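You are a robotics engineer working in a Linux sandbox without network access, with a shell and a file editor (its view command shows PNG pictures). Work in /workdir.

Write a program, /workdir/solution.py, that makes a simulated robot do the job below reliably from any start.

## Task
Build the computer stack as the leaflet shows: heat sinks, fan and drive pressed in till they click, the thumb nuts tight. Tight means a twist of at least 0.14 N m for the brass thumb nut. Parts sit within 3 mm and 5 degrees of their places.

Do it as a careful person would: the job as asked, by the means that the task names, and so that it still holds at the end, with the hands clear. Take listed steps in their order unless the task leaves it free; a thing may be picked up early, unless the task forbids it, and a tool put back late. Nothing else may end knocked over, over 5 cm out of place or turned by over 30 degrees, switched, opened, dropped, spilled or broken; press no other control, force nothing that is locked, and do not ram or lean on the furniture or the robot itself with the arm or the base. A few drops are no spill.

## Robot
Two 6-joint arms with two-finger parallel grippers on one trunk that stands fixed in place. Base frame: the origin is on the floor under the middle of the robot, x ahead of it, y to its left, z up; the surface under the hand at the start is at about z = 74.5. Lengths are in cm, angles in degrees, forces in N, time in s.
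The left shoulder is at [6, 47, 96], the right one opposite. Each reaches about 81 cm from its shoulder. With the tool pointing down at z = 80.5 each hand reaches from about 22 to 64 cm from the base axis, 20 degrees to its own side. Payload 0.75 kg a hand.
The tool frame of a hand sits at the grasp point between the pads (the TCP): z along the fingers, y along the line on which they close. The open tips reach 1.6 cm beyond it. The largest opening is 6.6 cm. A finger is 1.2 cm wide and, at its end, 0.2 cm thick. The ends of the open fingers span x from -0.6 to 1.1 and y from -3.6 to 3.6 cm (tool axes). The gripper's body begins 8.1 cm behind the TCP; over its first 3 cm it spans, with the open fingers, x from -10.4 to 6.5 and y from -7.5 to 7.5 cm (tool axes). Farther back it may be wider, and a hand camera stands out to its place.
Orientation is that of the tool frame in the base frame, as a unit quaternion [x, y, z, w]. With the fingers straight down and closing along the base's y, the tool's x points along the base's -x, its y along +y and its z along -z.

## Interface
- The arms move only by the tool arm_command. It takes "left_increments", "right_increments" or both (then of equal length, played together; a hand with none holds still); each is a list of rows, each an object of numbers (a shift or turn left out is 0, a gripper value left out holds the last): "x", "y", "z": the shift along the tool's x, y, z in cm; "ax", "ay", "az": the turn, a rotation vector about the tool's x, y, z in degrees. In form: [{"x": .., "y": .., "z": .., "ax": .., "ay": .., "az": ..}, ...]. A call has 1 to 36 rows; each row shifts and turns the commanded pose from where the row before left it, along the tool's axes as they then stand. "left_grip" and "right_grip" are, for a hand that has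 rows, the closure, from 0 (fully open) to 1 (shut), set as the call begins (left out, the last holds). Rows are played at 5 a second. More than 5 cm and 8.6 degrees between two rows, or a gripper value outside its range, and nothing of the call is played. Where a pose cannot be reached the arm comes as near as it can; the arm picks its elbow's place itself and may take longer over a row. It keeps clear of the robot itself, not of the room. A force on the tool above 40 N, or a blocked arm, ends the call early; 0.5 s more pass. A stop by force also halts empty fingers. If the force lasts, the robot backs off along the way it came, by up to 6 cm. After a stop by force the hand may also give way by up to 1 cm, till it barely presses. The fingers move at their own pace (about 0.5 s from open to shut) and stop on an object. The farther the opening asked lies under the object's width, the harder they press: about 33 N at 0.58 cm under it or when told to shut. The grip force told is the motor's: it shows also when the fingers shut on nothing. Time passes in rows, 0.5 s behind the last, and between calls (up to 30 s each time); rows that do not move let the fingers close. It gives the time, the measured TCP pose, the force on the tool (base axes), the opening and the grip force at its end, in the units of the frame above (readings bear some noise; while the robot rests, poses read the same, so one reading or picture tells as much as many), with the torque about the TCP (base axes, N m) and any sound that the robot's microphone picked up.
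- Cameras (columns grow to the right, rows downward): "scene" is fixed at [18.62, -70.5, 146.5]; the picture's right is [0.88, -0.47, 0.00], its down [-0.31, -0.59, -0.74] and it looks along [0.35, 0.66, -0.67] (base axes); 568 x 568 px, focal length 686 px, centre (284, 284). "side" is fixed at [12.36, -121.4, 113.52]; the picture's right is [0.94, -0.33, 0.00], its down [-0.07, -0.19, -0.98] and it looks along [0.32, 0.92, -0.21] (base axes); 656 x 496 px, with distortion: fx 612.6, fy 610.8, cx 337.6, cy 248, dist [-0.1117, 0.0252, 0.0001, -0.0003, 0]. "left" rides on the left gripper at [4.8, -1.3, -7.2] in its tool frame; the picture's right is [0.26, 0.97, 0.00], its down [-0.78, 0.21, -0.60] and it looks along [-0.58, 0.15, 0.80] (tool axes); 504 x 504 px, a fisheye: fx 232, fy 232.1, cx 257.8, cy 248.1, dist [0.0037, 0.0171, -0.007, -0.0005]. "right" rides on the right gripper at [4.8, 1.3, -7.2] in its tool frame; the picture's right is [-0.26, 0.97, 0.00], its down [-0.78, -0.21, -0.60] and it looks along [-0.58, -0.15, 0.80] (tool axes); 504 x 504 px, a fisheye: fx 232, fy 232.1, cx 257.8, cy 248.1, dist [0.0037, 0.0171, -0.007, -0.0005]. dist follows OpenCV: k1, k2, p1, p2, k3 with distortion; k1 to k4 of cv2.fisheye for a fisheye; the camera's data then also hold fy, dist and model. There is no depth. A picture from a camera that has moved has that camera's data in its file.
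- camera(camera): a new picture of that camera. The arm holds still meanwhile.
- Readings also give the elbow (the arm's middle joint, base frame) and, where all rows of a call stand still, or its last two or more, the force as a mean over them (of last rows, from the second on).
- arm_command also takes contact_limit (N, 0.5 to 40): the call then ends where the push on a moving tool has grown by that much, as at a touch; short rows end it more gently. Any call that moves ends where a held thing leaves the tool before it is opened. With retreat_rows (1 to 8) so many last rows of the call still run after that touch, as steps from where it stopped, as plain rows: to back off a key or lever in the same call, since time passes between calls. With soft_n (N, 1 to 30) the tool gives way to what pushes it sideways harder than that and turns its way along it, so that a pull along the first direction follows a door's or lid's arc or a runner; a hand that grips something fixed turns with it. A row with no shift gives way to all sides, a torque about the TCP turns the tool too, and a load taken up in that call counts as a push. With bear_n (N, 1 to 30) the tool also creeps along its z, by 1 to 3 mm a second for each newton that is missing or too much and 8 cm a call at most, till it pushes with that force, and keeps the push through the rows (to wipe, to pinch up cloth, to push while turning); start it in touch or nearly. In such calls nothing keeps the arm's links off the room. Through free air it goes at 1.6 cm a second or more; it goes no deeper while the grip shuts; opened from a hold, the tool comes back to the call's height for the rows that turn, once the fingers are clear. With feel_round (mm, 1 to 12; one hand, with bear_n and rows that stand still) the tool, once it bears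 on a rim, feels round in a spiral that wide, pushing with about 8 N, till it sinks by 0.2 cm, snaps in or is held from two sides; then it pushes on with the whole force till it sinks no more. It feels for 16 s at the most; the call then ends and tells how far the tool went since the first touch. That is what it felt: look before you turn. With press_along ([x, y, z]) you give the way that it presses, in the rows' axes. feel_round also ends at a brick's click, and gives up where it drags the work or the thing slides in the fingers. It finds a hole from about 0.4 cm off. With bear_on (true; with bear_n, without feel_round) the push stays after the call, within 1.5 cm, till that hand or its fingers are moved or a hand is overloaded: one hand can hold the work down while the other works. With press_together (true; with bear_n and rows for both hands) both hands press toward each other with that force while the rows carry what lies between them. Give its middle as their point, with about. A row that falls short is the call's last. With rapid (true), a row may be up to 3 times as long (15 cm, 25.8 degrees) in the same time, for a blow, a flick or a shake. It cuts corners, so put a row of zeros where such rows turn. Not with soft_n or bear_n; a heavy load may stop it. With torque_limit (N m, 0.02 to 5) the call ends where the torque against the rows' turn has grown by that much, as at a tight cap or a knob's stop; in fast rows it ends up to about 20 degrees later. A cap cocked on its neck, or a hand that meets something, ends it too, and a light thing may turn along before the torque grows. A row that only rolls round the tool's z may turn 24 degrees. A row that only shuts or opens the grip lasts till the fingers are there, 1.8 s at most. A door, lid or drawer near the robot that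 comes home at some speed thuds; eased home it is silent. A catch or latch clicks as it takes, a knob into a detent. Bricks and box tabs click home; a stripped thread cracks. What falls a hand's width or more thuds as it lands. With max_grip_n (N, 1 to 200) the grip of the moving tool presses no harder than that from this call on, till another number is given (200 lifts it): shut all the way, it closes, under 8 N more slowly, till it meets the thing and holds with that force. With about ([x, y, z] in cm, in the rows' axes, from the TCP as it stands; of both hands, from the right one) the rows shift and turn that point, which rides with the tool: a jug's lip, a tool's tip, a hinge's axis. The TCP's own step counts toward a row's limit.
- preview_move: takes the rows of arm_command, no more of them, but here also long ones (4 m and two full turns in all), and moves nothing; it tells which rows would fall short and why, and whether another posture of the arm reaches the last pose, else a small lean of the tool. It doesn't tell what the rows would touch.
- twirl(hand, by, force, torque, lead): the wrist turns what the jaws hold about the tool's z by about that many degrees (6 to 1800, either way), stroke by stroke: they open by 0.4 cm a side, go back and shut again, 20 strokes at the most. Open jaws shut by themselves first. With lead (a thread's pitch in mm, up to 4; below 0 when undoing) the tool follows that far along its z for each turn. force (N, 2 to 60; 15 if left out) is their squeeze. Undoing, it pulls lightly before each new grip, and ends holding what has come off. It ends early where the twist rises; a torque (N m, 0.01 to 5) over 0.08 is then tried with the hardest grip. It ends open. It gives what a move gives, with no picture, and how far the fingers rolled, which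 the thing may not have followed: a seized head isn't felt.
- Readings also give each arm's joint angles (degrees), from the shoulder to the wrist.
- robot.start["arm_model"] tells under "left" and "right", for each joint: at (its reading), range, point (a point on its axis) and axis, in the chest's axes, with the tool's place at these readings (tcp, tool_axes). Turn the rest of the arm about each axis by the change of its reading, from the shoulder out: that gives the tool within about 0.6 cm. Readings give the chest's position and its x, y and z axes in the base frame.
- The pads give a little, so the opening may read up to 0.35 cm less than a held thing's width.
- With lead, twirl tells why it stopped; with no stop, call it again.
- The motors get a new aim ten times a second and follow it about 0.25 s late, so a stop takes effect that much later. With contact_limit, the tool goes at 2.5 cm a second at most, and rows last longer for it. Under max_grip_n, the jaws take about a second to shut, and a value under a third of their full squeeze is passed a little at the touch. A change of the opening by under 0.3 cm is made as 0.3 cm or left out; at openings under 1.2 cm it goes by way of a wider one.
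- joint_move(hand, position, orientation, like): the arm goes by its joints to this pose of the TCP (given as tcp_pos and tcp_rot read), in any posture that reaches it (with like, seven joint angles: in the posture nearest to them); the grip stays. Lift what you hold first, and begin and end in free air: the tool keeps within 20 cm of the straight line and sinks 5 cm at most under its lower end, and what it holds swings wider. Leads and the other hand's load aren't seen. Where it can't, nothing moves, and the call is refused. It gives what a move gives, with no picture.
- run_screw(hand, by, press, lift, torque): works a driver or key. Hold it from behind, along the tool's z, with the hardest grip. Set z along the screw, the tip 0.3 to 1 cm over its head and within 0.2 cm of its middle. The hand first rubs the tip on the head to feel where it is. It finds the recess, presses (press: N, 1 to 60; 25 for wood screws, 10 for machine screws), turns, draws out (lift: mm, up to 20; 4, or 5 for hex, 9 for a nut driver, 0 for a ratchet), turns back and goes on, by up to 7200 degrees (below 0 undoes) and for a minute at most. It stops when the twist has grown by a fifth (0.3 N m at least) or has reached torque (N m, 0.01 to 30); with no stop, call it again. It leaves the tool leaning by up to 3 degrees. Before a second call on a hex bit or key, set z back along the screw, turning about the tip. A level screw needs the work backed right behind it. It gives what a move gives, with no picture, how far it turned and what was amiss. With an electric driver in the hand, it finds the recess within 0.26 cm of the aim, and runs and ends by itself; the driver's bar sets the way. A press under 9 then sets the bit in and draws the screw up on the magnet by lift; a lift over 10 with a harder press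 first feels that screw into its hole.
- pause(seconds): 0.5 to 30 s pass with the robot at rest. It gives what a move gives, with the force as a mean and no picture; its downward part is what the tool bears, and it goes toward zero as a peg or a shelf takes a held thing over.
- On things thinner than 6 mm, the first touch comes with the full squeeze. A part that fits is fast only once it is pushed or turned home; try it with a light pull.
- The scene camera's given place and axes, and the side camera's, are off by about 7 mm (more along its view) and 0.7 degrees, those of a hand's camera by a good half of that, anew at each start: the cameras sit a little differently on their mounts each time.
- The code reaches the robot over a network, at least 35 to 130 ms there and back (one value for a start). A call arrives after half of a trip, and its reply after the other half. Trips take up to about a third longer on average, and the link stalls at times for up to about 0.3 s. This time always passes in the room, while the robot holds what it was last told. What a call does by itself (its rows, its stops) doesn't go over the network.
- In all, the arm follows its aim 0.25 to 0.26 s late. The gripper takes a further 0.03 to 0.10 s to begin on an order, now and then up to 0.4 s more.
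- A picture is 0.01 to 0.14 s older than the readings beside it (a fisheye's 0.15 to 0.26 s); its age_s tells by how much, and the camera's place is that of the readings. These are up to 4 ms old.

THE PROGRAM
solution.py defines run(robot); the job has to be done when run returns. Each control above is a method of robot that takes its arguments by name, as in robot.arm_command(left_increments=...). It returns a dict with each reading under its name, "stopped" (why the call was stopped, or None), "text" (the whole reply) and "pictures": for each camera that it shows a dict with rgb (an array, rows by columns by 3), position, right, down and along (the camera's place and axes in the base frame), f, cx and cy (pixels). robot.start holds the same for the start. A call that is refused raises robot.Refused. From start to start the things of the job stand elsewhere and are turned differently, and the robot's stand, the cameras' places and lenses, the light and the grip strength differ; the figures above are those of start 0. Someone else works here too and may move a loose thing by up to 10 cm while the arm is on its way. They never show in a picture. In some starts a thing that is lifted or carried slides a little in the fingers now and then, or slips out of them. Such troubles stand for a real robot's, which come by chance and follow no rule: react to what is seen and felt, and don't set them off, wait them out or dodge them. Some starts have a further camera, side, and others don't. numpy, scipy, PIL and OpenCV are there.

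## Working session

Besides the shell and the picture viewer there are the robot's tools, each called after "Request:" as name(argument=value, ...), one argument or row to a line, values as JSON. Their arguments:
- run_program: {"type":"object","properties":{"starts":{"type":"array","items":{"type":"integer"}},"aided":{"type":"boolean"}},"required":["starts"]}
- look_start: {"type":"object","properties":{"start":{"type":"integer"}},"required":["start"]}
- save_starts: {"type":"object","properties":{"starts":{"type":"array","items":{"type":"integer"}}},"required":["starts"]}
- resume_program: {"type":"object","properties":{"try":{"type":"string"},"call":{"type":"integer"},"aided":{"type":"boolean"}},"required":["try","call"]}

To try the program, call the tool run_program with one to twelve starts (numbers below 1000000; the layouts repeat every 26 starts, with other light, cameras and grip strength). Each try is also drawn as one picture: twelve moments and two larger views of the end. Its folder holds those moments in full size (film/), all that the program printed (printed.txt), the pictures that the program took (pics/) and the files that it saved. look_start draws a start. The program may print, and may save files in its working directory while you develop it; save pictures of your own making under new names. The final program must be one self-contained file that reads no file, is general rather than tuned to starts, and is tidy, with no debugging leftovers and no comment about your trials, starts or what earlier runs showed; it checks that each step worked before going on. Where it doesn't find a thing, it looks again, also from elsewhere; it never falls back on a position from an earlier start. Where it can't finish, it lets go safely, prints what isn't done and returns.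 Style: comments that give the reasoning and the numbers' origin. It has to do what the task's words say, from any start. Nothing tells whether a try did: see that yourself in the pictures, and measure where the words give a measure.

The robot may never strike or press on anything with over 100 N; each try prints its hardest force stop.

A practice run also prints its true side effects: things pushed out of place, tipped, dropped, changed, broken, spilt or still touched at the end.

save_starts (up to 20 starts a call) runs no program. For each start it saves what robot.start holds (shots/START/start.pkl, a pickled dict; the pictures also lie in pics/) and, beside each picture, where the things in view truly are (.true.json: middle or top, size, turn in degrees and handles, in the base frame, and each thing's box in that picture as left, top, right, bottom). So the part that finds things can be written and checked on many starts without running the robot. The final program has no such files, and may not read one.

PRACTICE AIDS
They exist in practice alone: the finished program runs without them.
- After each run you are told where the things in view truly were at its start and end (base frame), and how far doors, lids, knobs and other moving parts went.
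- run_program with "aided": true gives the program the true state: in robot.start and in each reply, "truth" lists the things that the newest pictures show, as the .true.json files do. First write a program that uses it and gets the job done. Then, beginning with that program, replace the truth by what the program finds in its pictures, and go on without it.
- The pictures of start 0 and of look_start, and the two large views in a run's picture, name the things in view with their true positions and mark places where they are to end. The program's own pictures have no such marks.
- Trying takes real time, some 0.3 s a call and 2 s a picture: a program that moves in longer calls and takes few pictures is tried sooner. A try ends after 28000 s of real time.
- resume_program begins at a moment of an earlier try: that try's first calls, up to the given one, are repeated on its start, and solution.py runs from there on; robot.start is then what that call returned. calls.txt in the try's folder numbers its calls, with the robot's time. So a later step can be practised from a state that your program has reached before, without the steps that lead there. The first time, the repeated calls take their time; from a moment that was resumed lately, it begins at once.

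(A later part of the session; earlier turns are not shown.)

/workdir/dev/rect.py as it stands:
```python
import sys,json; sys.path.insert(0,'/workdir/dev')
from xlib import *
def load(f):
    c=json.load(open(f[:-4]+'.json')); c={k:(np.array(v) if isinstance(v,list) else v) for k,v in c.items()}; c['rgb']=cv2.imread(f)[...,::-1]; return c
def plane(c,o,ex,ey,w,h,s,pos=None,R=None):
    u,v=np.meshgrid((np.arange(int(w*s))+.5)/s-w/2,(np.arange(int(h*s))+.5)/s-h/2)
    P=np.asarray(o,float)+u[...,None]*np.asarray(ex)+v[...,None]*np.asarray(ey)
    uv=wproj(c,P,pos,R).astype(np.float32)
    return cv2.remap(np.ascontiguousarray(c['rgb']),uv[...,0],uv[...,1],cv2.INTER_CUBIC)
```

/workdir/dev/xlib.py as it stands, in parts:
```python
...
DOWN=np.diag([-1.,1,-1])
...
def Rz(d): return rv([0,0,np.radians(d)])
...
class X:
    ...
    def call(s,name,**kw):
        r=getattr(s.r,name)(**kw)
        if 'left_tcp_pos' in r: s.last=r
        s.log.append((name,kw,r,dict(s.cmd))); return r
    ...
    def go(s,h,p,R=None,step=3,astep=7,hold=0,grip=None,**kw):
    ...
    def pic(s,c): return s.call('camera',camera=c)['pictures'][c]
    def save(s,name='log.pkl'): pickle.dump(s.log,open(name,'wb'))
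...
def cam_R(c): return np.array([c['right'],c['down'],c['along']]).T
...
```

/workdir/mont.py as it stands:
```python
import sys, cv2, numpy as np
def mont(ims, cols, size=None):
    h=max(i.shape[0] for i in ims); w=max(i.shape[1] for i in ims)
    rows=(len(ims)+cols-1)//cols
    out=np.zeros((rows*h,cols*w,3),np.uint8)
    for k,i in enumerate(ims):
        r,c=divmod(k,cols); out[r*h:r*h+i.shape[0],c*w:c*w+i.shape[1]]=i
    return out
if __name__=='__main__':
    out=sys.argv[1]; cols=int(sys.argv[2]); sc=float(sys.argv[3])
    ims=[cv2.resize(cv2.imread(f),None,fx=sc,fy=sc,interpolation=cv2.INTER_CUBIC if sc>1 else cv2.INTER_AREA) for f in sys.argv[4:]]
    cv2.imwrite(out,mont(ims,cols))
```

View /workdir/v/a.png

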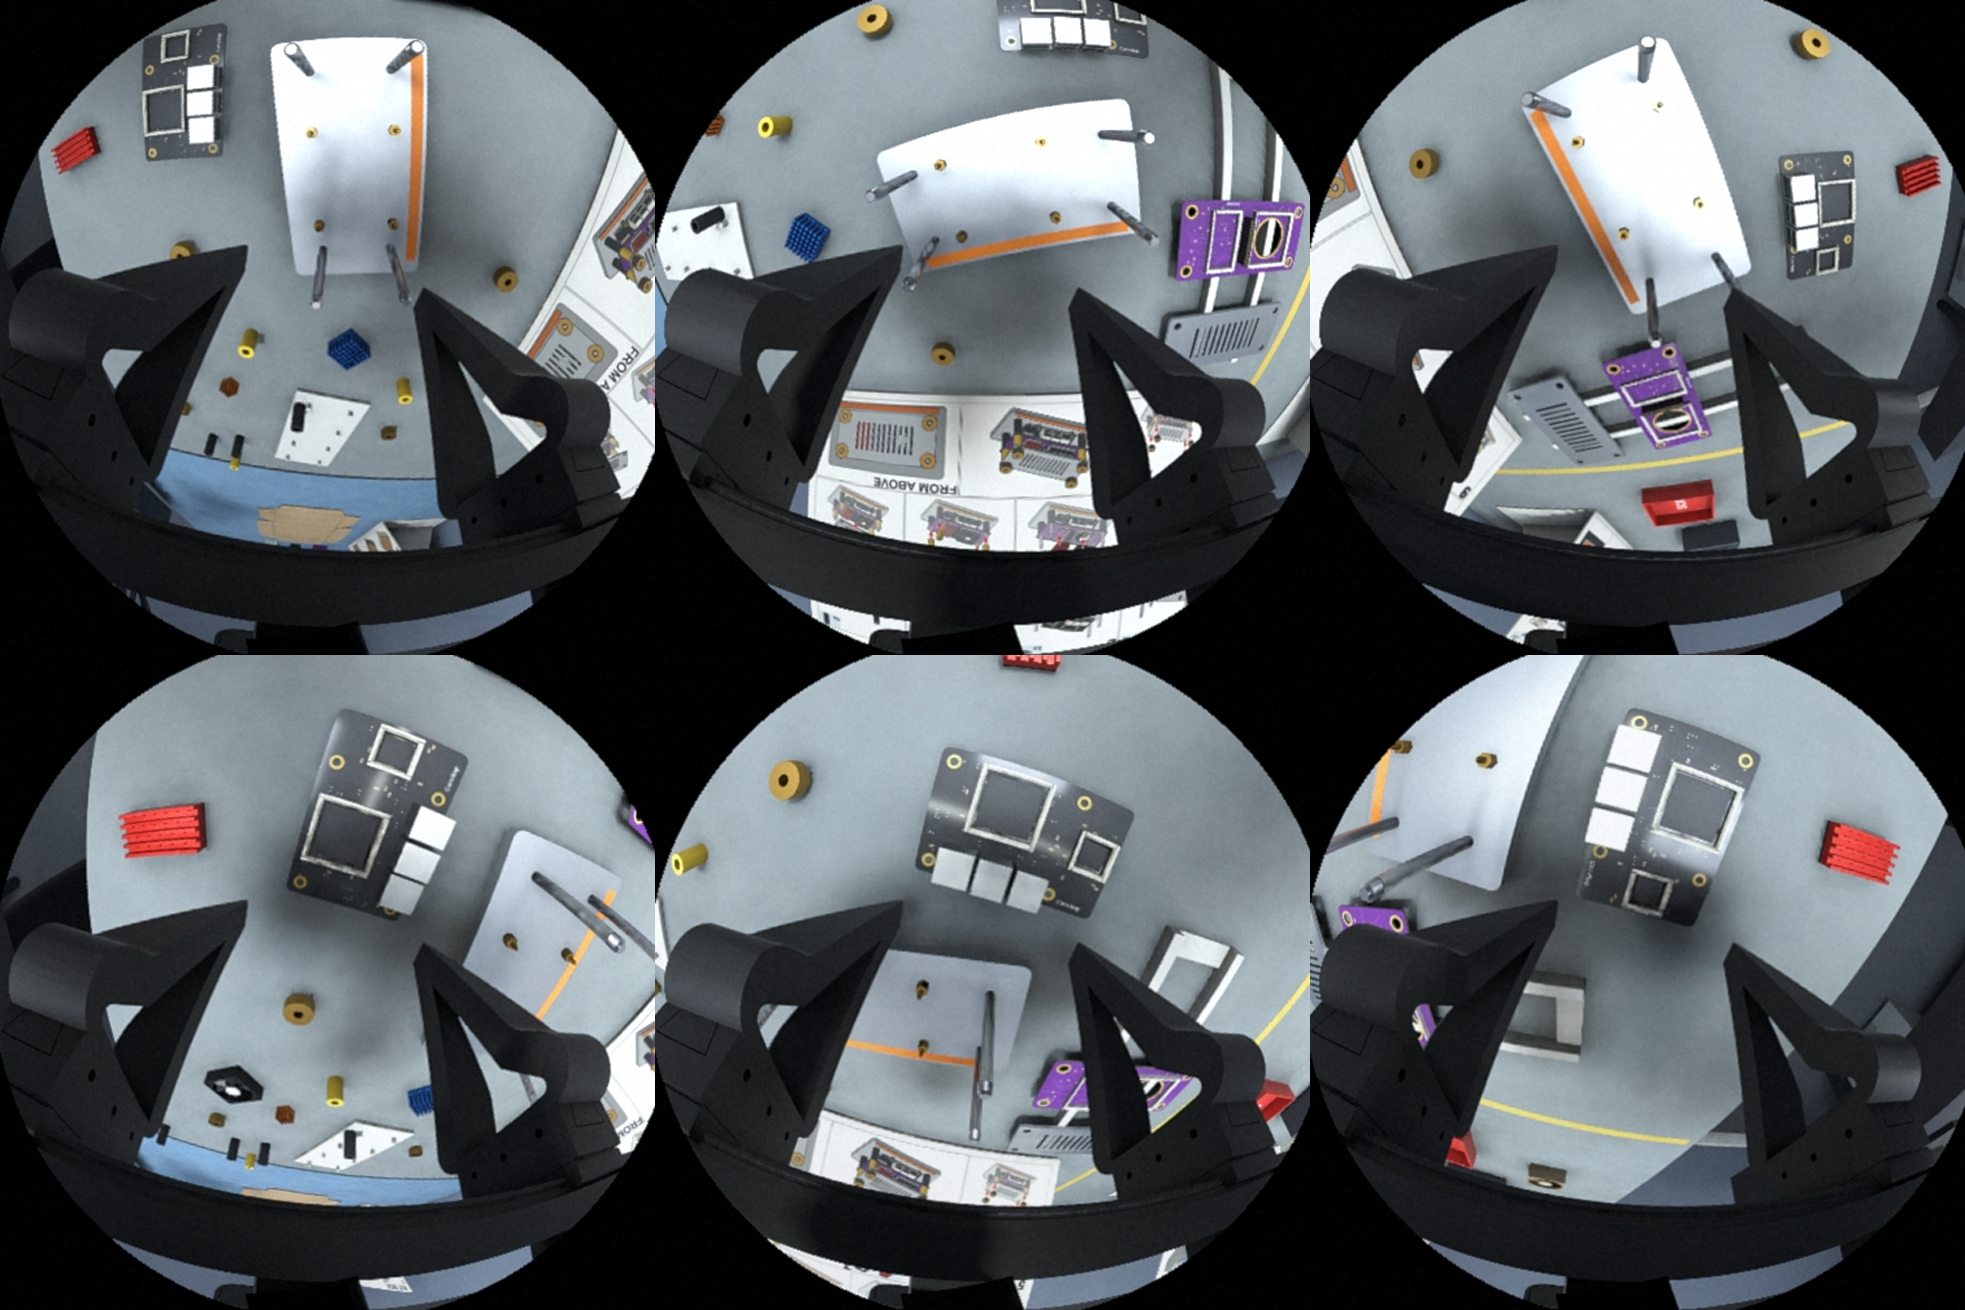

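View /workdir/v/b.png

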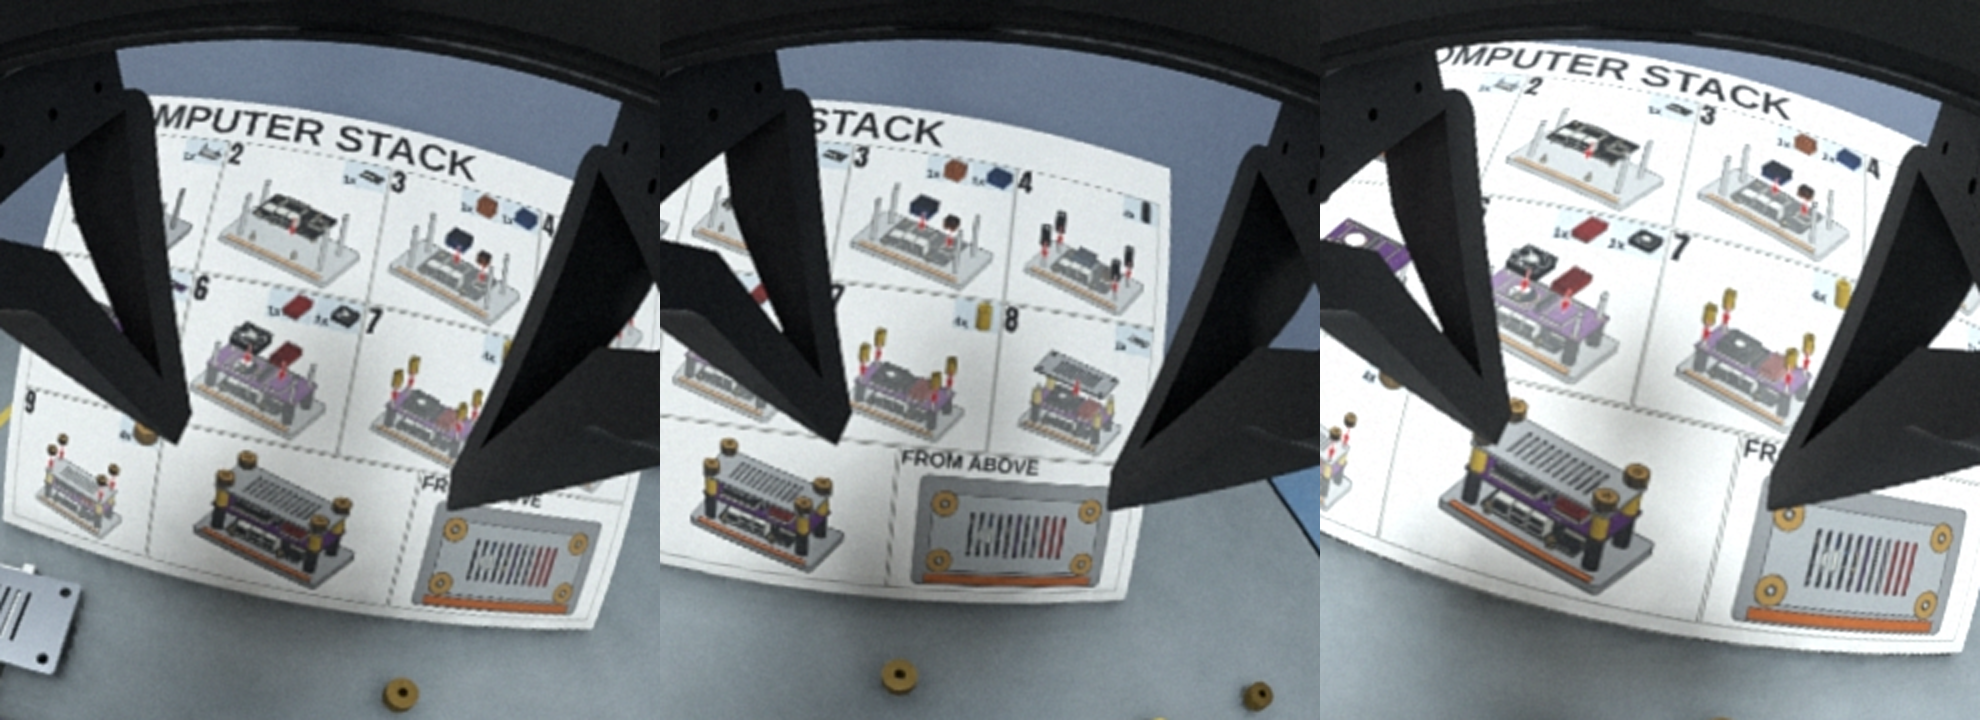

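```bash
cd /workdir; cat > crop.py <<'E'
# crop.py out cols scale w h  file:x,y ...   (centred crops, with tick marks every 20 px)
import sys,cv2,numpy as np
from mont import mont
out,cols,sc,w,h=sys.argv[1],int(sys.argv[2]),float(sys.argv[3]),int(sys.argv[4]),int(sys.argv[5])
ims=[]
for a in sys.argv[6:]:
    f,xy=a.split(':'); x,y=map(int,xy.split(',')); im=cv2.imread(f)
    x0,y0=x-w//2,y-h//2
    M=np.array([[sc,0,-(x0-.5)*sc-.5],[0,sc,-(y0-.5)*sc-.5]])
    c=cv2.warpAffine(im,M,(int(w*sc),int(h*sc)),flags=cv2.INTER_CUBIC)
    for t in range(0,600,20):
        if x0<=t<x0+w: u=int((t-x0+.5)*sc); cv2.line(c,(u,0),(u,6),(0,255,0)); cv2.putText(c,str(t),(u-10,16),0,.35,(0,255,0))
        if y0<=t<y0+h: u=int((t-y0+.5)*sc); cv2.line(c,(0,u),(6,u),(0,255,0)); cv2.putText(c,str(t),(8,u+4),0,.35,(0,255,0))
    ims.append(c)
cv2.imwrite(out,mont(ims,cols))
E
p=runs/005_start15/pics; python3 crop.py v/a.png 3 3.6 180 180 $p/044_left.png:420,210 $p/051_left.png:220,300 $p/058_left.png:100,130 $p/051_left.png:280,135 $p/074_left.png:280,130 $p/099_left.png:270,130
python3 - <<'E'
import sys; sys.path.insert(0,'/workdir/dev')
from xlib import *
for s in (0,1,2,3,9,15):
    d=pickle.load(open(f'shots/{s}/start.pkl','rb'))
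    for h in ('left','right'):
        c=d['pictures'][h]; R=Rot.from_quat(d[h+'_tcp_rot']).as_matrix()
        print(s,h,R.T@(c['position']-d[h+'_tcp_pos']),(R.T@cam_R(c)).T.ravel(),c['f'],c['cx'],c['cy'],c['dist'])
E
```

```text
0 left [ 4.75 -1.24 -7.27] [ 0.26  0.97  0.   -0.78  0.21 -0.6  -0.58  0.15  0.8 ] 232.0 257.8 248.1 [ 0.    0.02 -0.01 -0.  ]
0 right [ 4.91  1.29 -7.26] [-0.26  0.97 -0.   -0.77 -0.21 -0.6  -0.58 -0.15  0.8 ] 232.0 257.8 248.1 [ 0.    0.02 -0.01 -0.  ]
1 left [ 4.84 -1.23 -7.25] [ 0.26  0.97 -0.   -0.78  0.21 -0.6  -0.58  0.15  0.8 ] 232.0 257.8 248.1 [ 0.    0.02 -0.01 -0.  ]
1 right [ 4.86  1.23 -7.27] [-0.26  0.97  0.   -0.78 -0.21 -0.6  -0.58 -0.15  0.8 ] 232.0 257.8 248.1 [ 0.    0.02 -0.01 -0.  ]
2 left [ 4.84 -1.2  -7.29] [ 0.25  0.97 -0.   -0.78  0.2  -0.6  -0.58  0.15  0.8 ] 232.0 257.8 248.1 [ 0.    0.02 -0.01 -0.  ]
2 right [ 4.88  1.29 -7.25] [-0.26  0.97 -0.   -0.77 -0.21 -0.6  -0.58 -0.15  0.8 ] 232.0 257.8 248.1 [ 0.    0.02 -0.01 -0.  ]
3 left [ 4.74 -1.32 -7.25] [ 0.26  0.97 -0.   -0.78  0.21 -0.6  -0.58  0.15  0.8 ] 232.0 257.8 248.1 [ 0.    0.02 -0.01 -0.  ]
3 right [ 4.83  1.32 -7.27] [-0.26  0.97 -0.   -0.78 -0.21 -0.59 -0.58 -0.15  0.8 ] 232.0 257.8 248.1 [ 0.    0.02 -0.01 -0.  ]
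9 left [ 4.71 -1.32 -7.25] [ 0.26  0.97 -0.   -0.78  0.21 -0.6  -0.58  0.15  0.8 ] 232.0 257.8 248.1 [ 0.    0.02 -0.01 -0.  ]
9 right [ 4.86  1.36 -7.26] [-0.25  0.97  0.   -0.78 -0.2  -0.6  -0.58 -0.15  0.8 ] 232.0 257.8 248.1 [ 0.    0.02 -0.01 -0.  ]
15 left [ 4.92 -1.28 -7.23] [ 0.26  0.97  0.   -0.78  0.21 -0.6  -0.58  0.15  0.8 ] 232.0 257.8 248.1 [ 0.    0.02 -0.01 -0.  ]
15 right [ 4.78  1.25 -7.18] [-0.26  0.97 -0.   -0.77 -0.21 -0.6  -0.58 -0.15  0.8 ] 232.0 257.8 248.1 [ 0.    0.02 -0.01 -0.  ]
```

View /workdir/v/a.png

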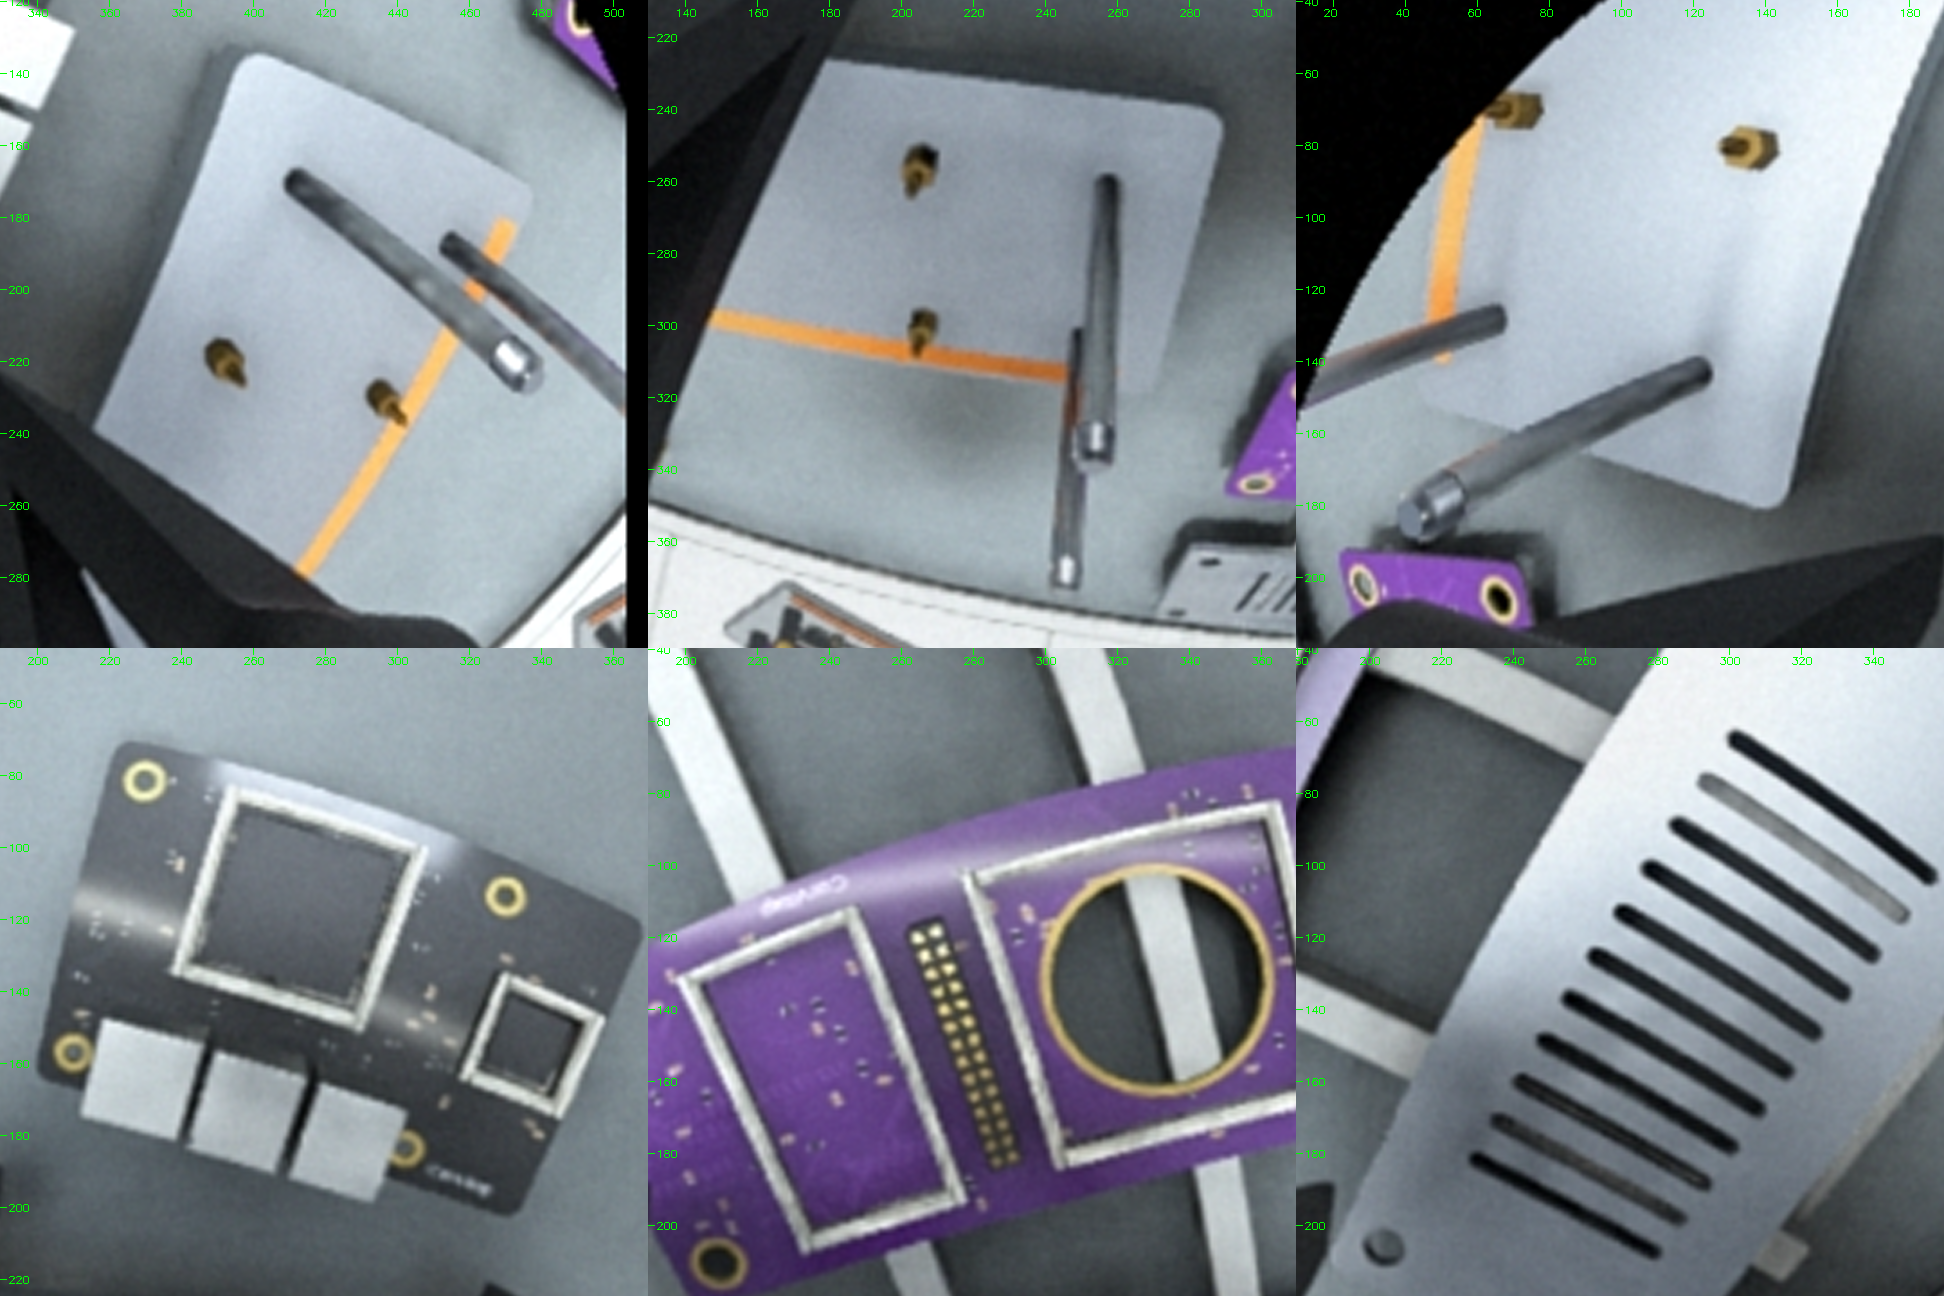

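```bash
cd /workdir
cat > solution.py <<'E'
import sys; sys.path.insert(0,'/workdir/dev')
from xlib import *
def run(robot):
    x=X(robot)
    h='left'
    x.go('right',[25,-30,100],DOWN)
    def jm(p,R):
        r=x.call('joint_move',hand=h,position=list(map(float,p)),orientation=list(Rot.from_matrix(R).as_quat())); x.cmd[h]=(np.array(p,float),R)
    jm([40,28,90],DOWN)
    for g in (0,.2,.4,.6,.8,1): x.go(h,[40,28,90],grip=g,hold=5); x.pic(h)
    x.go(h,[40.5,28.7,80]); x.pic(h)
    x.go(h,[40.5,28.7,74],contact_limit=6); x.pic(h)
    x.go(h,[40.5,28.7,75.0],hold=2)
    x.go(h,[40.5,28.7,77.0],hold=2); x.pic(h)
    for i in range(6): x.go(h,[42.5+2*i,28.7,77.0],step=.5,hold=2)
    x.pic(h)
    x.go(h,[48,28.7,78.0]);x.go(h,[45,28.7,92.0]);x.pic(h)
    x.save()
E
```

```text
(no output)
```

Request:
run_program(
  starts=[10],
  aided=true,
)

```text
start 10: the program ran to its end; ended at 38 s after 31 calls; force stops 0; side effects: none; picture: runs/006_start10/film.png
truly, at the start (base frame, cm): stack frame middle [47.1, 28.7, 78.2], turned -91.0 degrees; main board middle [30.2, 37.9, 75.4], turned 162.0 degrees; add-on board middle [38.1, 50.8, 76.2], turned -79.0 degrees; vented top panel middle [47.2, 52.5, 75.8], turned -79.0 degrees; long spacer middle [35.7, 2.8, 76.6], turned 52.0 degrees; short spacer middle [51.6, -8.5, 75.6], turned 142.0 degrees; long spacer middle [58.3, -8.1, 76.0], turned 48.0 degrees; short spacer middle [26.5, 18.4, 75.6], turned -18.0 degrees; long spacer middle [27.0, 1.8, 76.0], turned -85.0 degrees; short spacer middle [30.8, 18.7, 75.6], turned 74.0 degrees; long spacer middle [50.5, 16.4, 76.0], turned -23.0 degrees; short spacer middle [59.1, 4.6, 75.6], turned -146.0 degrees; large heat sink middle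 [59.1, 24.5, 75.3], turned 32.0 degrees; small heat sink middle [59.0, -2.7, 75.2], turned 150.0 degrees; small fan middle [38.9, 20.1, 75.1], turned -97.0 degrees; finned drive middle [38.2, 31.0, 75.1], turned 8.0 degrees
truly, at the end (base frame, cm): stack frame middle [47.1, 28.7, 78.2], turned -91.0 degrees; main board middle [30.2, 37.9, 75.4], turned 162.0 degrees; add-on board middle [38.1, 50.8, 76.2], turned -79.0 degrees; vented top panel middle [47.2, 52.5, 75.8], turned -79.0 degrees; long spacer middle [35.7, 2.8, 76.6], turned 52.0 degrees; short spacer middle [51.6, -8.5, 75.6], turned 142.0 degrees; long spacer middle [58.3, -8.1, 76.0], turned 48.0 degrees; short spacer middle [26.5, 18.4, 75.6], turned -18.0 degrees; long spacer middle [27.0, 1.8, 76.0], turned -85.0 degrees; short spacer middle [30.8, 18.7, 75.6], turned 74.0 degrees; long spacer middle [50.5, 16.4, 76.0], turned -23.0 degrees; short spacer middle [59.1, 4.6, 75.6], turned -146.0 degrees; large heat sink middle [59.1, 24.5, 75.3], turned 32.0 degrees; small heat sink middle [59.0, -2.7, 75.2], turned 150.0 degrees; small fan middle [38.9, 20.1, 75.1], turned -97.0 degrees; finned drive middle [38.1, 31.2, 75.1], turned 8.0 degrees
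go right t=2.5 cmd [ 25 -30 100] err [0.04 0.23 0.06] rot [ 0.46 -0.23 -0.11] F [4.2, 4.9, 1.9] w 6.6 0.1  
go left t=5.7 cmd [40 28 90] err [-0.06  0.23 -0.2 ] rot [0.34 0.34 0.  ] F [1.1, 0.3, 3.3] w 6.6 0.1  
go left t=7.9 cmd [40 28 90] err [-0.07  0.23 -0.27] rot [0.34 0.46 0.  ] F [0.0, -0.5, 2.5] w 5.29 0.0  
go left t=10.2 cmd [40 28 90] err [-0.09  0.23 -0.3 ] rot [0.34 0.46 0.  ] F [-0.5, 1.0, 1.4] w 4.0 0.1  
go left t=12.3 cmd [40 28 90] err [-0.11  0.23 -0.33] rot [0.34 0.46 0.  ] F [-3.0, 1.0, 1.6] w 2.59 0.1  
go left t=14.5 cmd [40 28 90] err [-0.15  0.22 -0.42] rot [0.34 0.57 0.  ] F [-3.3, 2.1, 0.5] w 1.3 0.1  
go left t=16.6 cmd [40 28 90] err [-0.18  0.23 -0.44] rot [0.46 0.69 0.  ] F [-4.4, 2.2, 1.4] w 0.0 25.7  
go left t=18.2 cmd [40.5 28.7 80. ] err [-0.25  0.    0.04] rot [ 0.46  0.57 -0.23] F [1.5, -0.5, 2.8] w 0.0 26.3  
go left t=20.9 cmd [40.5 28.7 74. ] err [-0.43 -0.12  2.04] rot [ 0.23  0.69 -0.34] F [0.3, -0.4, -3.1] w 0.0 25.7 stopped in row 2 (left hand): the force on the tool changed by as much as was asked; the commanded pose now lies on the row's line, as far along as the tool got ["stopped in row 2 (left hand): the force on the tool changed by as much as was asked; the commanded pose now lies on the row's line, as far along as the tool got"]
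go left t=22.2 cmd [40.5 28.7 75. ] err [-0.55 -0.01  1.8 ] rot [ 0.46  1.15 -0.34] F [3.0, -2.2, -6.5] w 0.0 25.7  
go left t=23.5 cmd [40.5 28.7 77. ] err [-0.7   0.05  1.51] rot [ 0.57  1.49 -0.34] F [0.3, -0.4, -5.8] w 0.0 26.1  
go left t=25.4 cmd [42.5 28.7 77. ] err [-0.39 -0.14  2.55] rot [-0.11  0.34 -0.23] F [-8.0, 2.4, 1.1] w 0.0 25.8  
go left t=27.3 cmd [44.5 28.7 77. ] err [-0.43 -0.16  2.54] rot [-0.11  0.46 -0.23] F [-8.2, 3.8, 1.0] w 0.0 26.1  
go left t=29.1 cmd [46.5 28.7 77. ] err [-0.49 -0.17  2.56] rot [-0.11  0.46 -0.23] F [-8.7, 3.5, 1.9] w 0.0 25.7  
go left t=30.9 cmd [48.5 28.7 77. ] err [-0.53 -0.12  2.5 ] rot [-0.11  0.46 -0.23] F [-7.8, 3.8, 1.0] w 0.0 26.2  
go left t=32.8 cmd [50.5 28.7 77. ] err [-0.48 -0.22  2.37] rot [-0.11  0.57 -0.23] F [-9.2, 3.9, 1.3] w 0.0 25.6  
go left t=34.6 cmd [52.5 28.7 77. ] err [-0.46 -0.18  2.36] rot [-0.11  0.57 -0.23] F [-10.1, 3.8, 1.0] w 0.0 26.2  
go left t=35.8 cmd [48.  28.7 78. ] err [-0.4  -0.14  1.65] rot [ 0.34  1.6  -0.23] F [9.2, -3.5, -3.8] w 0.0 25.6  
go left t=37.4 cmd [45.  28.7 92. ] err [-0.58 -0.02  1.38] rot [0.57 1.72 0.  ] F [0.9, -0.4, -4.3] w 0.0 25.9
```

```bash
cd /workdir; cat > solution.py <<'E'
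import sys; sys.path.insert(0,'/workdir/dev')
from xlib import *
def run(robot):
    x=X(robot)
    h='left'
    x.go('right',[25,-30,100],DOWN)
    def jm(p,R):
        r=x.call('joint_move',hand=h,position=list(map(float,p)),orientation=list(Rot.from_matrix(R).as_quat())); x.cmd[h]=(np.array(p,float),R)
    jm([41.3,26.7,90],DOWN)
    x.go(h,[41.3,26.7,80],grip=1)
    x.go(h,[41.3,26.7,76.3],hold=2,step=1); x.pic(h)
    for i in range(5): x.go(h,[43.3+2*i,26.7,76.3],step=.5,hold=2)
    x.pic(h)
    x.go(h,[49,26.7,78.0]);x.go(h,[45,26.7,92.0]);x.pic(h)
    x.go(h,[40,20,85.0]); x.go(h,[36,10,85.0])
    for z in (80,78,77,76.5,76,75.5,75,74,73,72,71,72,73,74,75,76,77,78): x.go(h,[36,10,z],step=1,hold=3)
    x.go(h,[36,10,85.0])
    x.save()
E
```

```text
(no output)
```

Request:
run_program(
  starts=[10],
  aided=true,
)

```text
start 10: the program ran to its end; ended at 49 s after 35 calls; force stops 3, the hardest at 46 N; side effects: none; picture: runs/007_start10/film.png
truly, at the start (base frame, cm): stack frame middle [47.1, 28.7, 78.2], turned -91.0 degrees; main board middle [30.2, 37.9, 75.4], turned 162.0 degrees; add-on board middle [38.1, 50.8, 76.2], turned -79.0 degrees; vented top panel middle [47.2, 52.5, 75.8], turned -79.0 degrees; long spacer middle [35.7, 2.8, 76.6], turned 52.0 degrees; short spacer middle [51.6, -8.5, 75.6], turned 142.0 degrees; long spacer middle [58.3, -8.1, 76.0], turned 48.0 degrees; short spacer middle [26.5, 18.4, 75.6], turned -18.0 degrees; long spacer middle [27.0, 1.8, 76.0], turned -85.0 degrees; short spacer middle [30.8, 18.7, 75.6], turned 74.0 degrees; long spacer middle [50.5, 16.4, 76.0], turned -23.0 degrees; short spacer middle [59.1, 4.6, 75.6], turned -146.0 degrees; large heat sink middle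 [59.1, 24.5, 75.3], turned 32.0 degrees; small heat sink middle [59.0, -2.7, 75.2], turned 150.0 degrees; small fan middle [38.9, 20.1, 75.1], turned -97.0 degrees; finned drive middle [38.2, 31.0, 75.1], turned 8.0 degrees
truly, at the end (base frame, cm): stack frame middle [51.3, 28.3, 78.2], turned -82.0 degrees; main board middle [30.2, 37.9, 75.4], turned 162.0 degrees; add-on board middle [38.1, 50.8, 76.2], turned -79.0 degrees; vented top panel middle [47.2, 52.5, 75.8], turned -79.0 degrees; long spacer middle [35.7, 2.8, 76.6], turned 52.0 degrees; short spacer middle [51.6, -8.5, 75.6], turned 142.0 degrees; long spacer middle [58.3, -8.1, 76.0], turned 48.0 degrees; short spacer middle [26.5, 18.4, 75.6], turned -18.0 degrees; long spacer middle [27.0, 1.8, 76.0], turned -85.0 degrees; short spacer middle [30.8, 18.7, 75.6], turned 74.0 degrees; long spacer middle [50.5, 16.4, 76.0], turned -23.0 degrees; short spacer middle [59.1, 4.6, 75.6], turned -146.0 degrees; large heat sink middle [59.1, 24.5, 75.3], turned 32.0 degrees; small heat sink middle [59.0, -2.7, 75.2], turned 150.0 degrees; small fan middle [38.9, 20.1, 75.1], turned -97.0 degrees; finned drive middle [38.2, 31.0, 75.1], turned 8.0 degrees
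0.0 0.0  ['stops so far: 1, the hardest at 40 N']
go left t=33.8 cmd [36 10 74] err [-2.9   0.07  1.88] rot [ 1.15  1.95 -0.8 ] F [-1.6, 1.3, 1.3] w 0.0 0.1 stopped in row 4 (left hand): the force on the tool passed its limit at 40 N (the readings are from after the stop); the commanded pose is now the measured one ['stops so far: 2, the hardest at 40 N', 'stopped in row 4 (left hand): the force on the tool passed its limit at 40 N (the readings are from after the stop); the commanded pose is now the measured one']
go left t=35.2 cmd [36 10 73] err [-2.88  0.06  2.87] rot [ 1.15  1.83 -0.8 ] F [-7.3, 10.3, 17.7] w 0.0 0.1  ['stops so far: 2, the hardest at 40 N']
go left t=36.6 cmd [36 10 72] err [-2.85  0.05  3.86] rot [ 1.15  1.72 -0.8 ] F [-11.3, 15.9, 34.9] w 0.0 0.0  ['stops so far: 2, the hardest at 40 N']
go left t=37.5 cmd [36 10 71] err [-2.9   0.06  4.88] rot [ 1.15  1.83 -0.8 ] F [-0.8, 1.3, 1.2] w 0.0 0.1 stopped in row 2 (left hand): the force on the tool passed its limit at 46 N (the readings are from after the stop); the commanded pose is now the measured one ['stops so far: 3, the hardest at 46 N', 'stopped in row 2 (left hand): the force on the tool passed its limit at 46 N (the readings are from after the stop); the commanded pose is now the measured one']
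go left t=38.9 cmd [36 10 72] err [-3.11  0.36  3.94] rot [ 2.06  2.41 -0.8 ] F [-0.2, -1.5, -5.9] w 0.0 0.0  ['stops so far: 3, the hardest at 46 N']
go left t=40.4 cmd [36 10 73] err [-3.12  0.34  3.83] rot [ 2.06  2.52 -0.8 ] F [0.8, -0.3, -6.4] w 0.0 0.0  ['stops so far: 3, the hardest at 46 N']
go left t=41.8 cmd [36 10 74] err [-3.17  0.38  3.86] rot [ 2.06  2.52 -0.8 ] F [0.1, -0.4, -6.6] w 0.0 0.1  ['stops so far: 3, the hardest at 46 N']
go left t=43.2 cmd [36 10 75] err [-3.12  0.28  3.78] rot [ 2.06  2.52 -0.92] F [0.0, -0.2, -5.6] w 0.0 0.0  ['stops so far: 3, the hardest at 46 N']
go left t=44.6 cmd [36 10 76] err [-3.1   0.25  3.82] rot [ 2.06  2.52 -0.92] F [0.7, -0.9, -5.2] w 0.0 0.1  ['stops so far: 3, the hardest at 46 N']
go left t=46.1 cmd [36 10 77] err [-3.1   0.24  3.91] rot [ 2.06  2.52 -0.92] F [0.5, -1.8, -6.2] w 0.0 0.0  ['stops so far: 3, the hardest at 46 N']
go left t=47.5 cmd [36 10 78] err [-3.14  0.27  3.82] rot [ 2.18  2.52 -0.92] F [-0.3, -1.0, -5.1] w 0.0 0.3  ['stops so far: 3, the hardest at 46 N']
go left t=48.7 cmd [36. 10. 85.] err [-2.78  0.04  3.82] rot [ 2.06  2.63 -1.03] F [0.8, -0.7, -5.4] w 0.0 0.1  ['stops so far: 3, the hardest at 46 N']
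```

```bash
cd /workdir; cut -c1-230 runs/007_start10/printed.txt | head -24;  p=runs/007_start10/pics; f=($(ls $p/*left.png)); g=($(ls runs/006_start10/pics/*left.png)); python3 mont.py v/a.png 3 1 ${f[1]} ${f[2]} ${f[3]} ${g[1]} ${g[4]} ${g[5]}
```

```text
go right t=2.5 cmd [ 25 -30 100] err [0.04 0.23 0.06] rot [ 0.46 -0.23 -0.11] F [4.2, 4.9, 1.9] w 6.6 0.1  
go left t=5.3 cmd [41.3 26.7 80. ] err [-0.16  0.27 -0.23] rot [0.34 0.23 0.  ] F [1.5, -0.1, 3.1] w 0.0 26.0  
go left t=7.2 cmd [41.3 26.7 76.3] err [-0.17  0.28 -0.3 ] rot [0.23 0.23 0.11] F [0.0, 0.6, 8.3] w 0.0 26.1  
go left t=9.1 cmd [43.3 26.7 76.3] err [-1.78  0.15 -0.31] rot [ 1.15  2.64 -0.8 ] F [-23.4, 9.6, 24.6] w 0.0 26.1  
go left t=10.4 cmd [45.3 26.7 76.3] err [-2.95 -0.06 -0.29] rot [ 1.37  2.75 -0.8 ] F [4.3, -1.9, -0.6] w 0.0 0.1 stopped in row 4 (left hand): the force on the tool passed its limit at 40 N (the readings are from after the stop);
go left t=12.3 cmd [47.3 26.7 76.3] err [-3.89 -0.65 -0.31] rot [ 1.49  3.33 -1.83] F [-13.1, 3.0, 5.6] w 0.0 0.1  ['stops so far: 1, the hardest at 40 N']
go left t=14.1 cmd [49.3 26.7 76.3] err [-4.44 -1.29 -0.32] rot [ 1.26  3.78 -2.29] F [-17.8, 4.5, 9.7] w 0.0 0.0  ['stops so far: 1, the hardest at 40 N']
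go left t=15.9 cmd [51.3 26.7 76.3] err [-4.41 -1.54 -0.31] rot [ 1.15  3.67 -2.41] F [-17.9, 3.9, 10.2] w 0.0 0.1  ['stops so far: 1, the hardest at 40 N']
go left t=16.9 cmd [49.  26.7 78. ] err [-3.2  -0.14 -1.13] rot [ 1.49  3.44 -0.8 ] F [10.0, -4.9, -4.3] w 0.0 0.0  ['stops so far: 1, the hardest at 40 N']
go left t=18.5 cmd [45.  26.7 92. ] err [-2.38 -0.44 -1.32] rot [ 1.61  3.67 -0.8 ] F [1.2, 0.5, -5.4] w 0.0 0.0  ['stops so far: 1, the hardest at 40 N']
go left t=20.0 cmd [40. 20. 85.] err [-2.19 -0.3  -0.01] rot [ 1.03  1.83 -1.15] F [0.9, -0.4, 3.3] w 0.0 0.1  ['stops so far: 1, the hardest at 40 N']
go left t=21.5 cmd [36. 10. 85.] err [-2.84  0.15 -0.11] rot [ 1.37  2.06 -1.15] F [-5.7, 8.1, -0.2] w 0.0 0.0  ['stops so far: 1, the hardest at 40 N']
go left t=23.7 cmd [36 10 80] err [-2.8  -0.09  0.29] rot [ 1.15  1.83 -1.03] F [2.4, -1.0, 3.4] w 0.0 0.0  ['stops so far: 1, the hardest at 40 N']
go left t=25.3 cmd [36 10 78] err [-2.83  0.01  0.18] rot [ 1.15  1.83 -0.92] F [1.6, -1.7, 3.1] w 0.0 0.0  ['stops so far: 1, the hardest at 40 N']
go left t=26.8 cmd [36 10 77] err [-2.85  0.    0.1 ] rot [ 1.15  1.95 -0.8 ] F [0.9, -1.7, 3.5] w 0.0 0.0  ['stops so far: 1, the hardest at 40 N']
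go left t=28.2 cmd [36.  10.  76.5] err [-2.88  0.03  0.08] rot [ 1.15  1.95 -0.8 ] F [0.5, 1.3, 3.4] w 0.0 0.0  ['stops so far: 1, the hardest at 40 N']
go left t=29.6 cmd [36 10 76] err [-2.88  0.06  0.17] rot [ 1.15  1.95 -0.8 ] F [0.8, -1.2, 3.1] w 0.0 0.1  ['stops so far: 1, the hardest at 40 N']
go left t=31.0 cmd [36.  10.  75.5] err [-2.89  0.07  0.38] rot [ 1.15  1.95 -0.8 ] F [0.5, 1.4, 9.7] w 0.0 0.1  ['stops so far: 1, the hardest at 40 N']
go left t=32.5 cmd [36 10 75] err [-2.88  0.07  0.87] rot [ 1.15  1.95 -0.8 ] F [-1.5, 2.4, 18.7] w 0.0 0.0  ['stops so far: 1, the hardest at 40 N']
go left t=33.8 cmd [36 10 74] err [-2.9   0.07  1.88] rot [ 1.15  1.95 -0.8 ] F [-1.6, 1.3, 1.3] w 0.0 0.1 stopped in row 4 (left hand): the force on the tool passed its limit at 40 N (the readings are from after the stop); the co
go left t=35.2 cmd [36 10 73] err [-2.88  0.06  2.87] rot [ 1.15  1.83 -0.8 ] F [-7.3, 10.3, 17.7] w 0.0 0.1  ['stops so far: 2, the hardest at 40 N']
go left t=36.6 cmd [36 10 72] err [-2.85  0.05  3.86] rot [ 1.15  1.72 -0.8 ] F [-11.3, 15.9, 34.9] w 0.0 0.0  ['stops so far: 2, the hardest at 40 N']
go left t=37.5 cmd [36 10 71] err [-2.9   0.06  4.88] rot [ 1.15  1.83 -0.8 ] F [-0.8, 1.3, 1.2] w 0.0 0.1 stopped in row 2 (left hand): the force on the tool passed its limit at 46 N (the readings are from after the stop); the co
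go left t=38.9 cmd [36 10 72] err [-3.11  0.36  3.94] rot [ 2.06  2.41 -0.8 ] F [-0.2, -1.5, -5.9] w 0.0 0.0  ['stops so far: 3, the hardest at 46 N']
```

View /workdir/v/a.png

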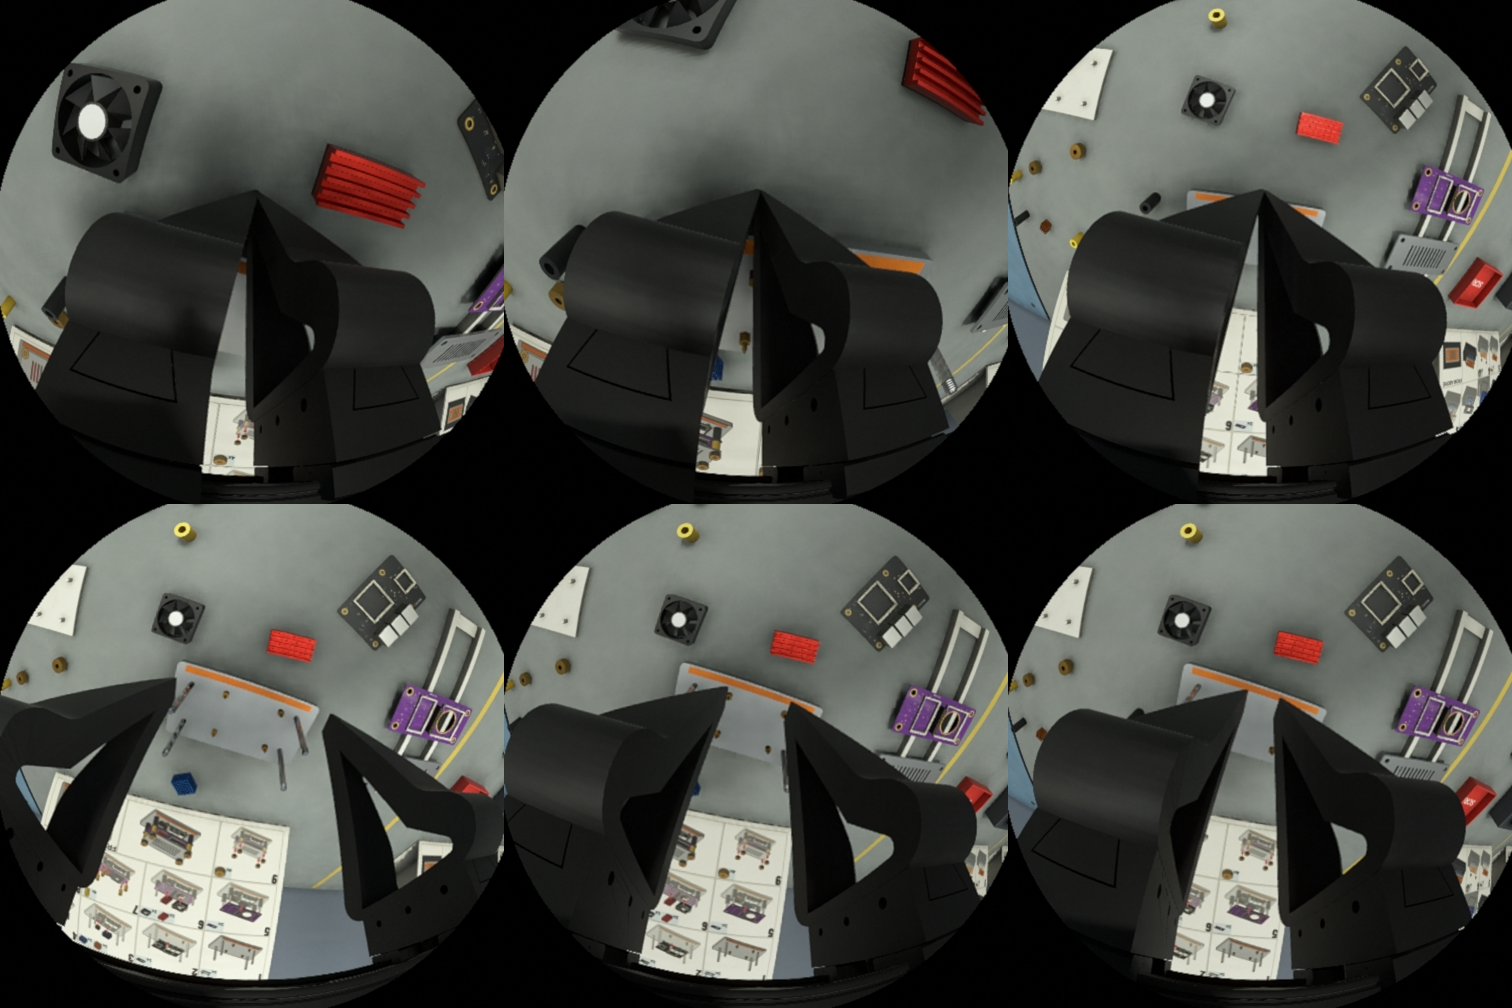

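```bash
cd /workdir; cat > solution.py <<'E'
import sys; sys.path.insert(0,'/workdir/dev')
from xlib import *
def run(robot):
    x=X(robot)
    h='left'
    x.go('right',[25,-30,100],DOWN)
    def jm(p,R):
        r=x.call('joint_move',hand=h,position=list(map(float,p)),orientation=list(Rot.from_matrix(R).as_quat())); x.cmd[h]=(np.array(p,float),R)
    jm([47,38,90],Rz(-90)@DOWN)
    x.go(h,[48,38,80],grip=1)
    x.go(h,[48,38,76.75],hold=2,step=1); x.pic(h)
    for i in range(5): x.go(h,[48,36-2*i,76.6],step=.5,hold=2)
    x.pic(h)
    x.go(h,[48,29.5,78.0]);x.go(h,[48,29.5,92.0]);x.pic(h)
    x.save()
E
```

```text
(no output)
```

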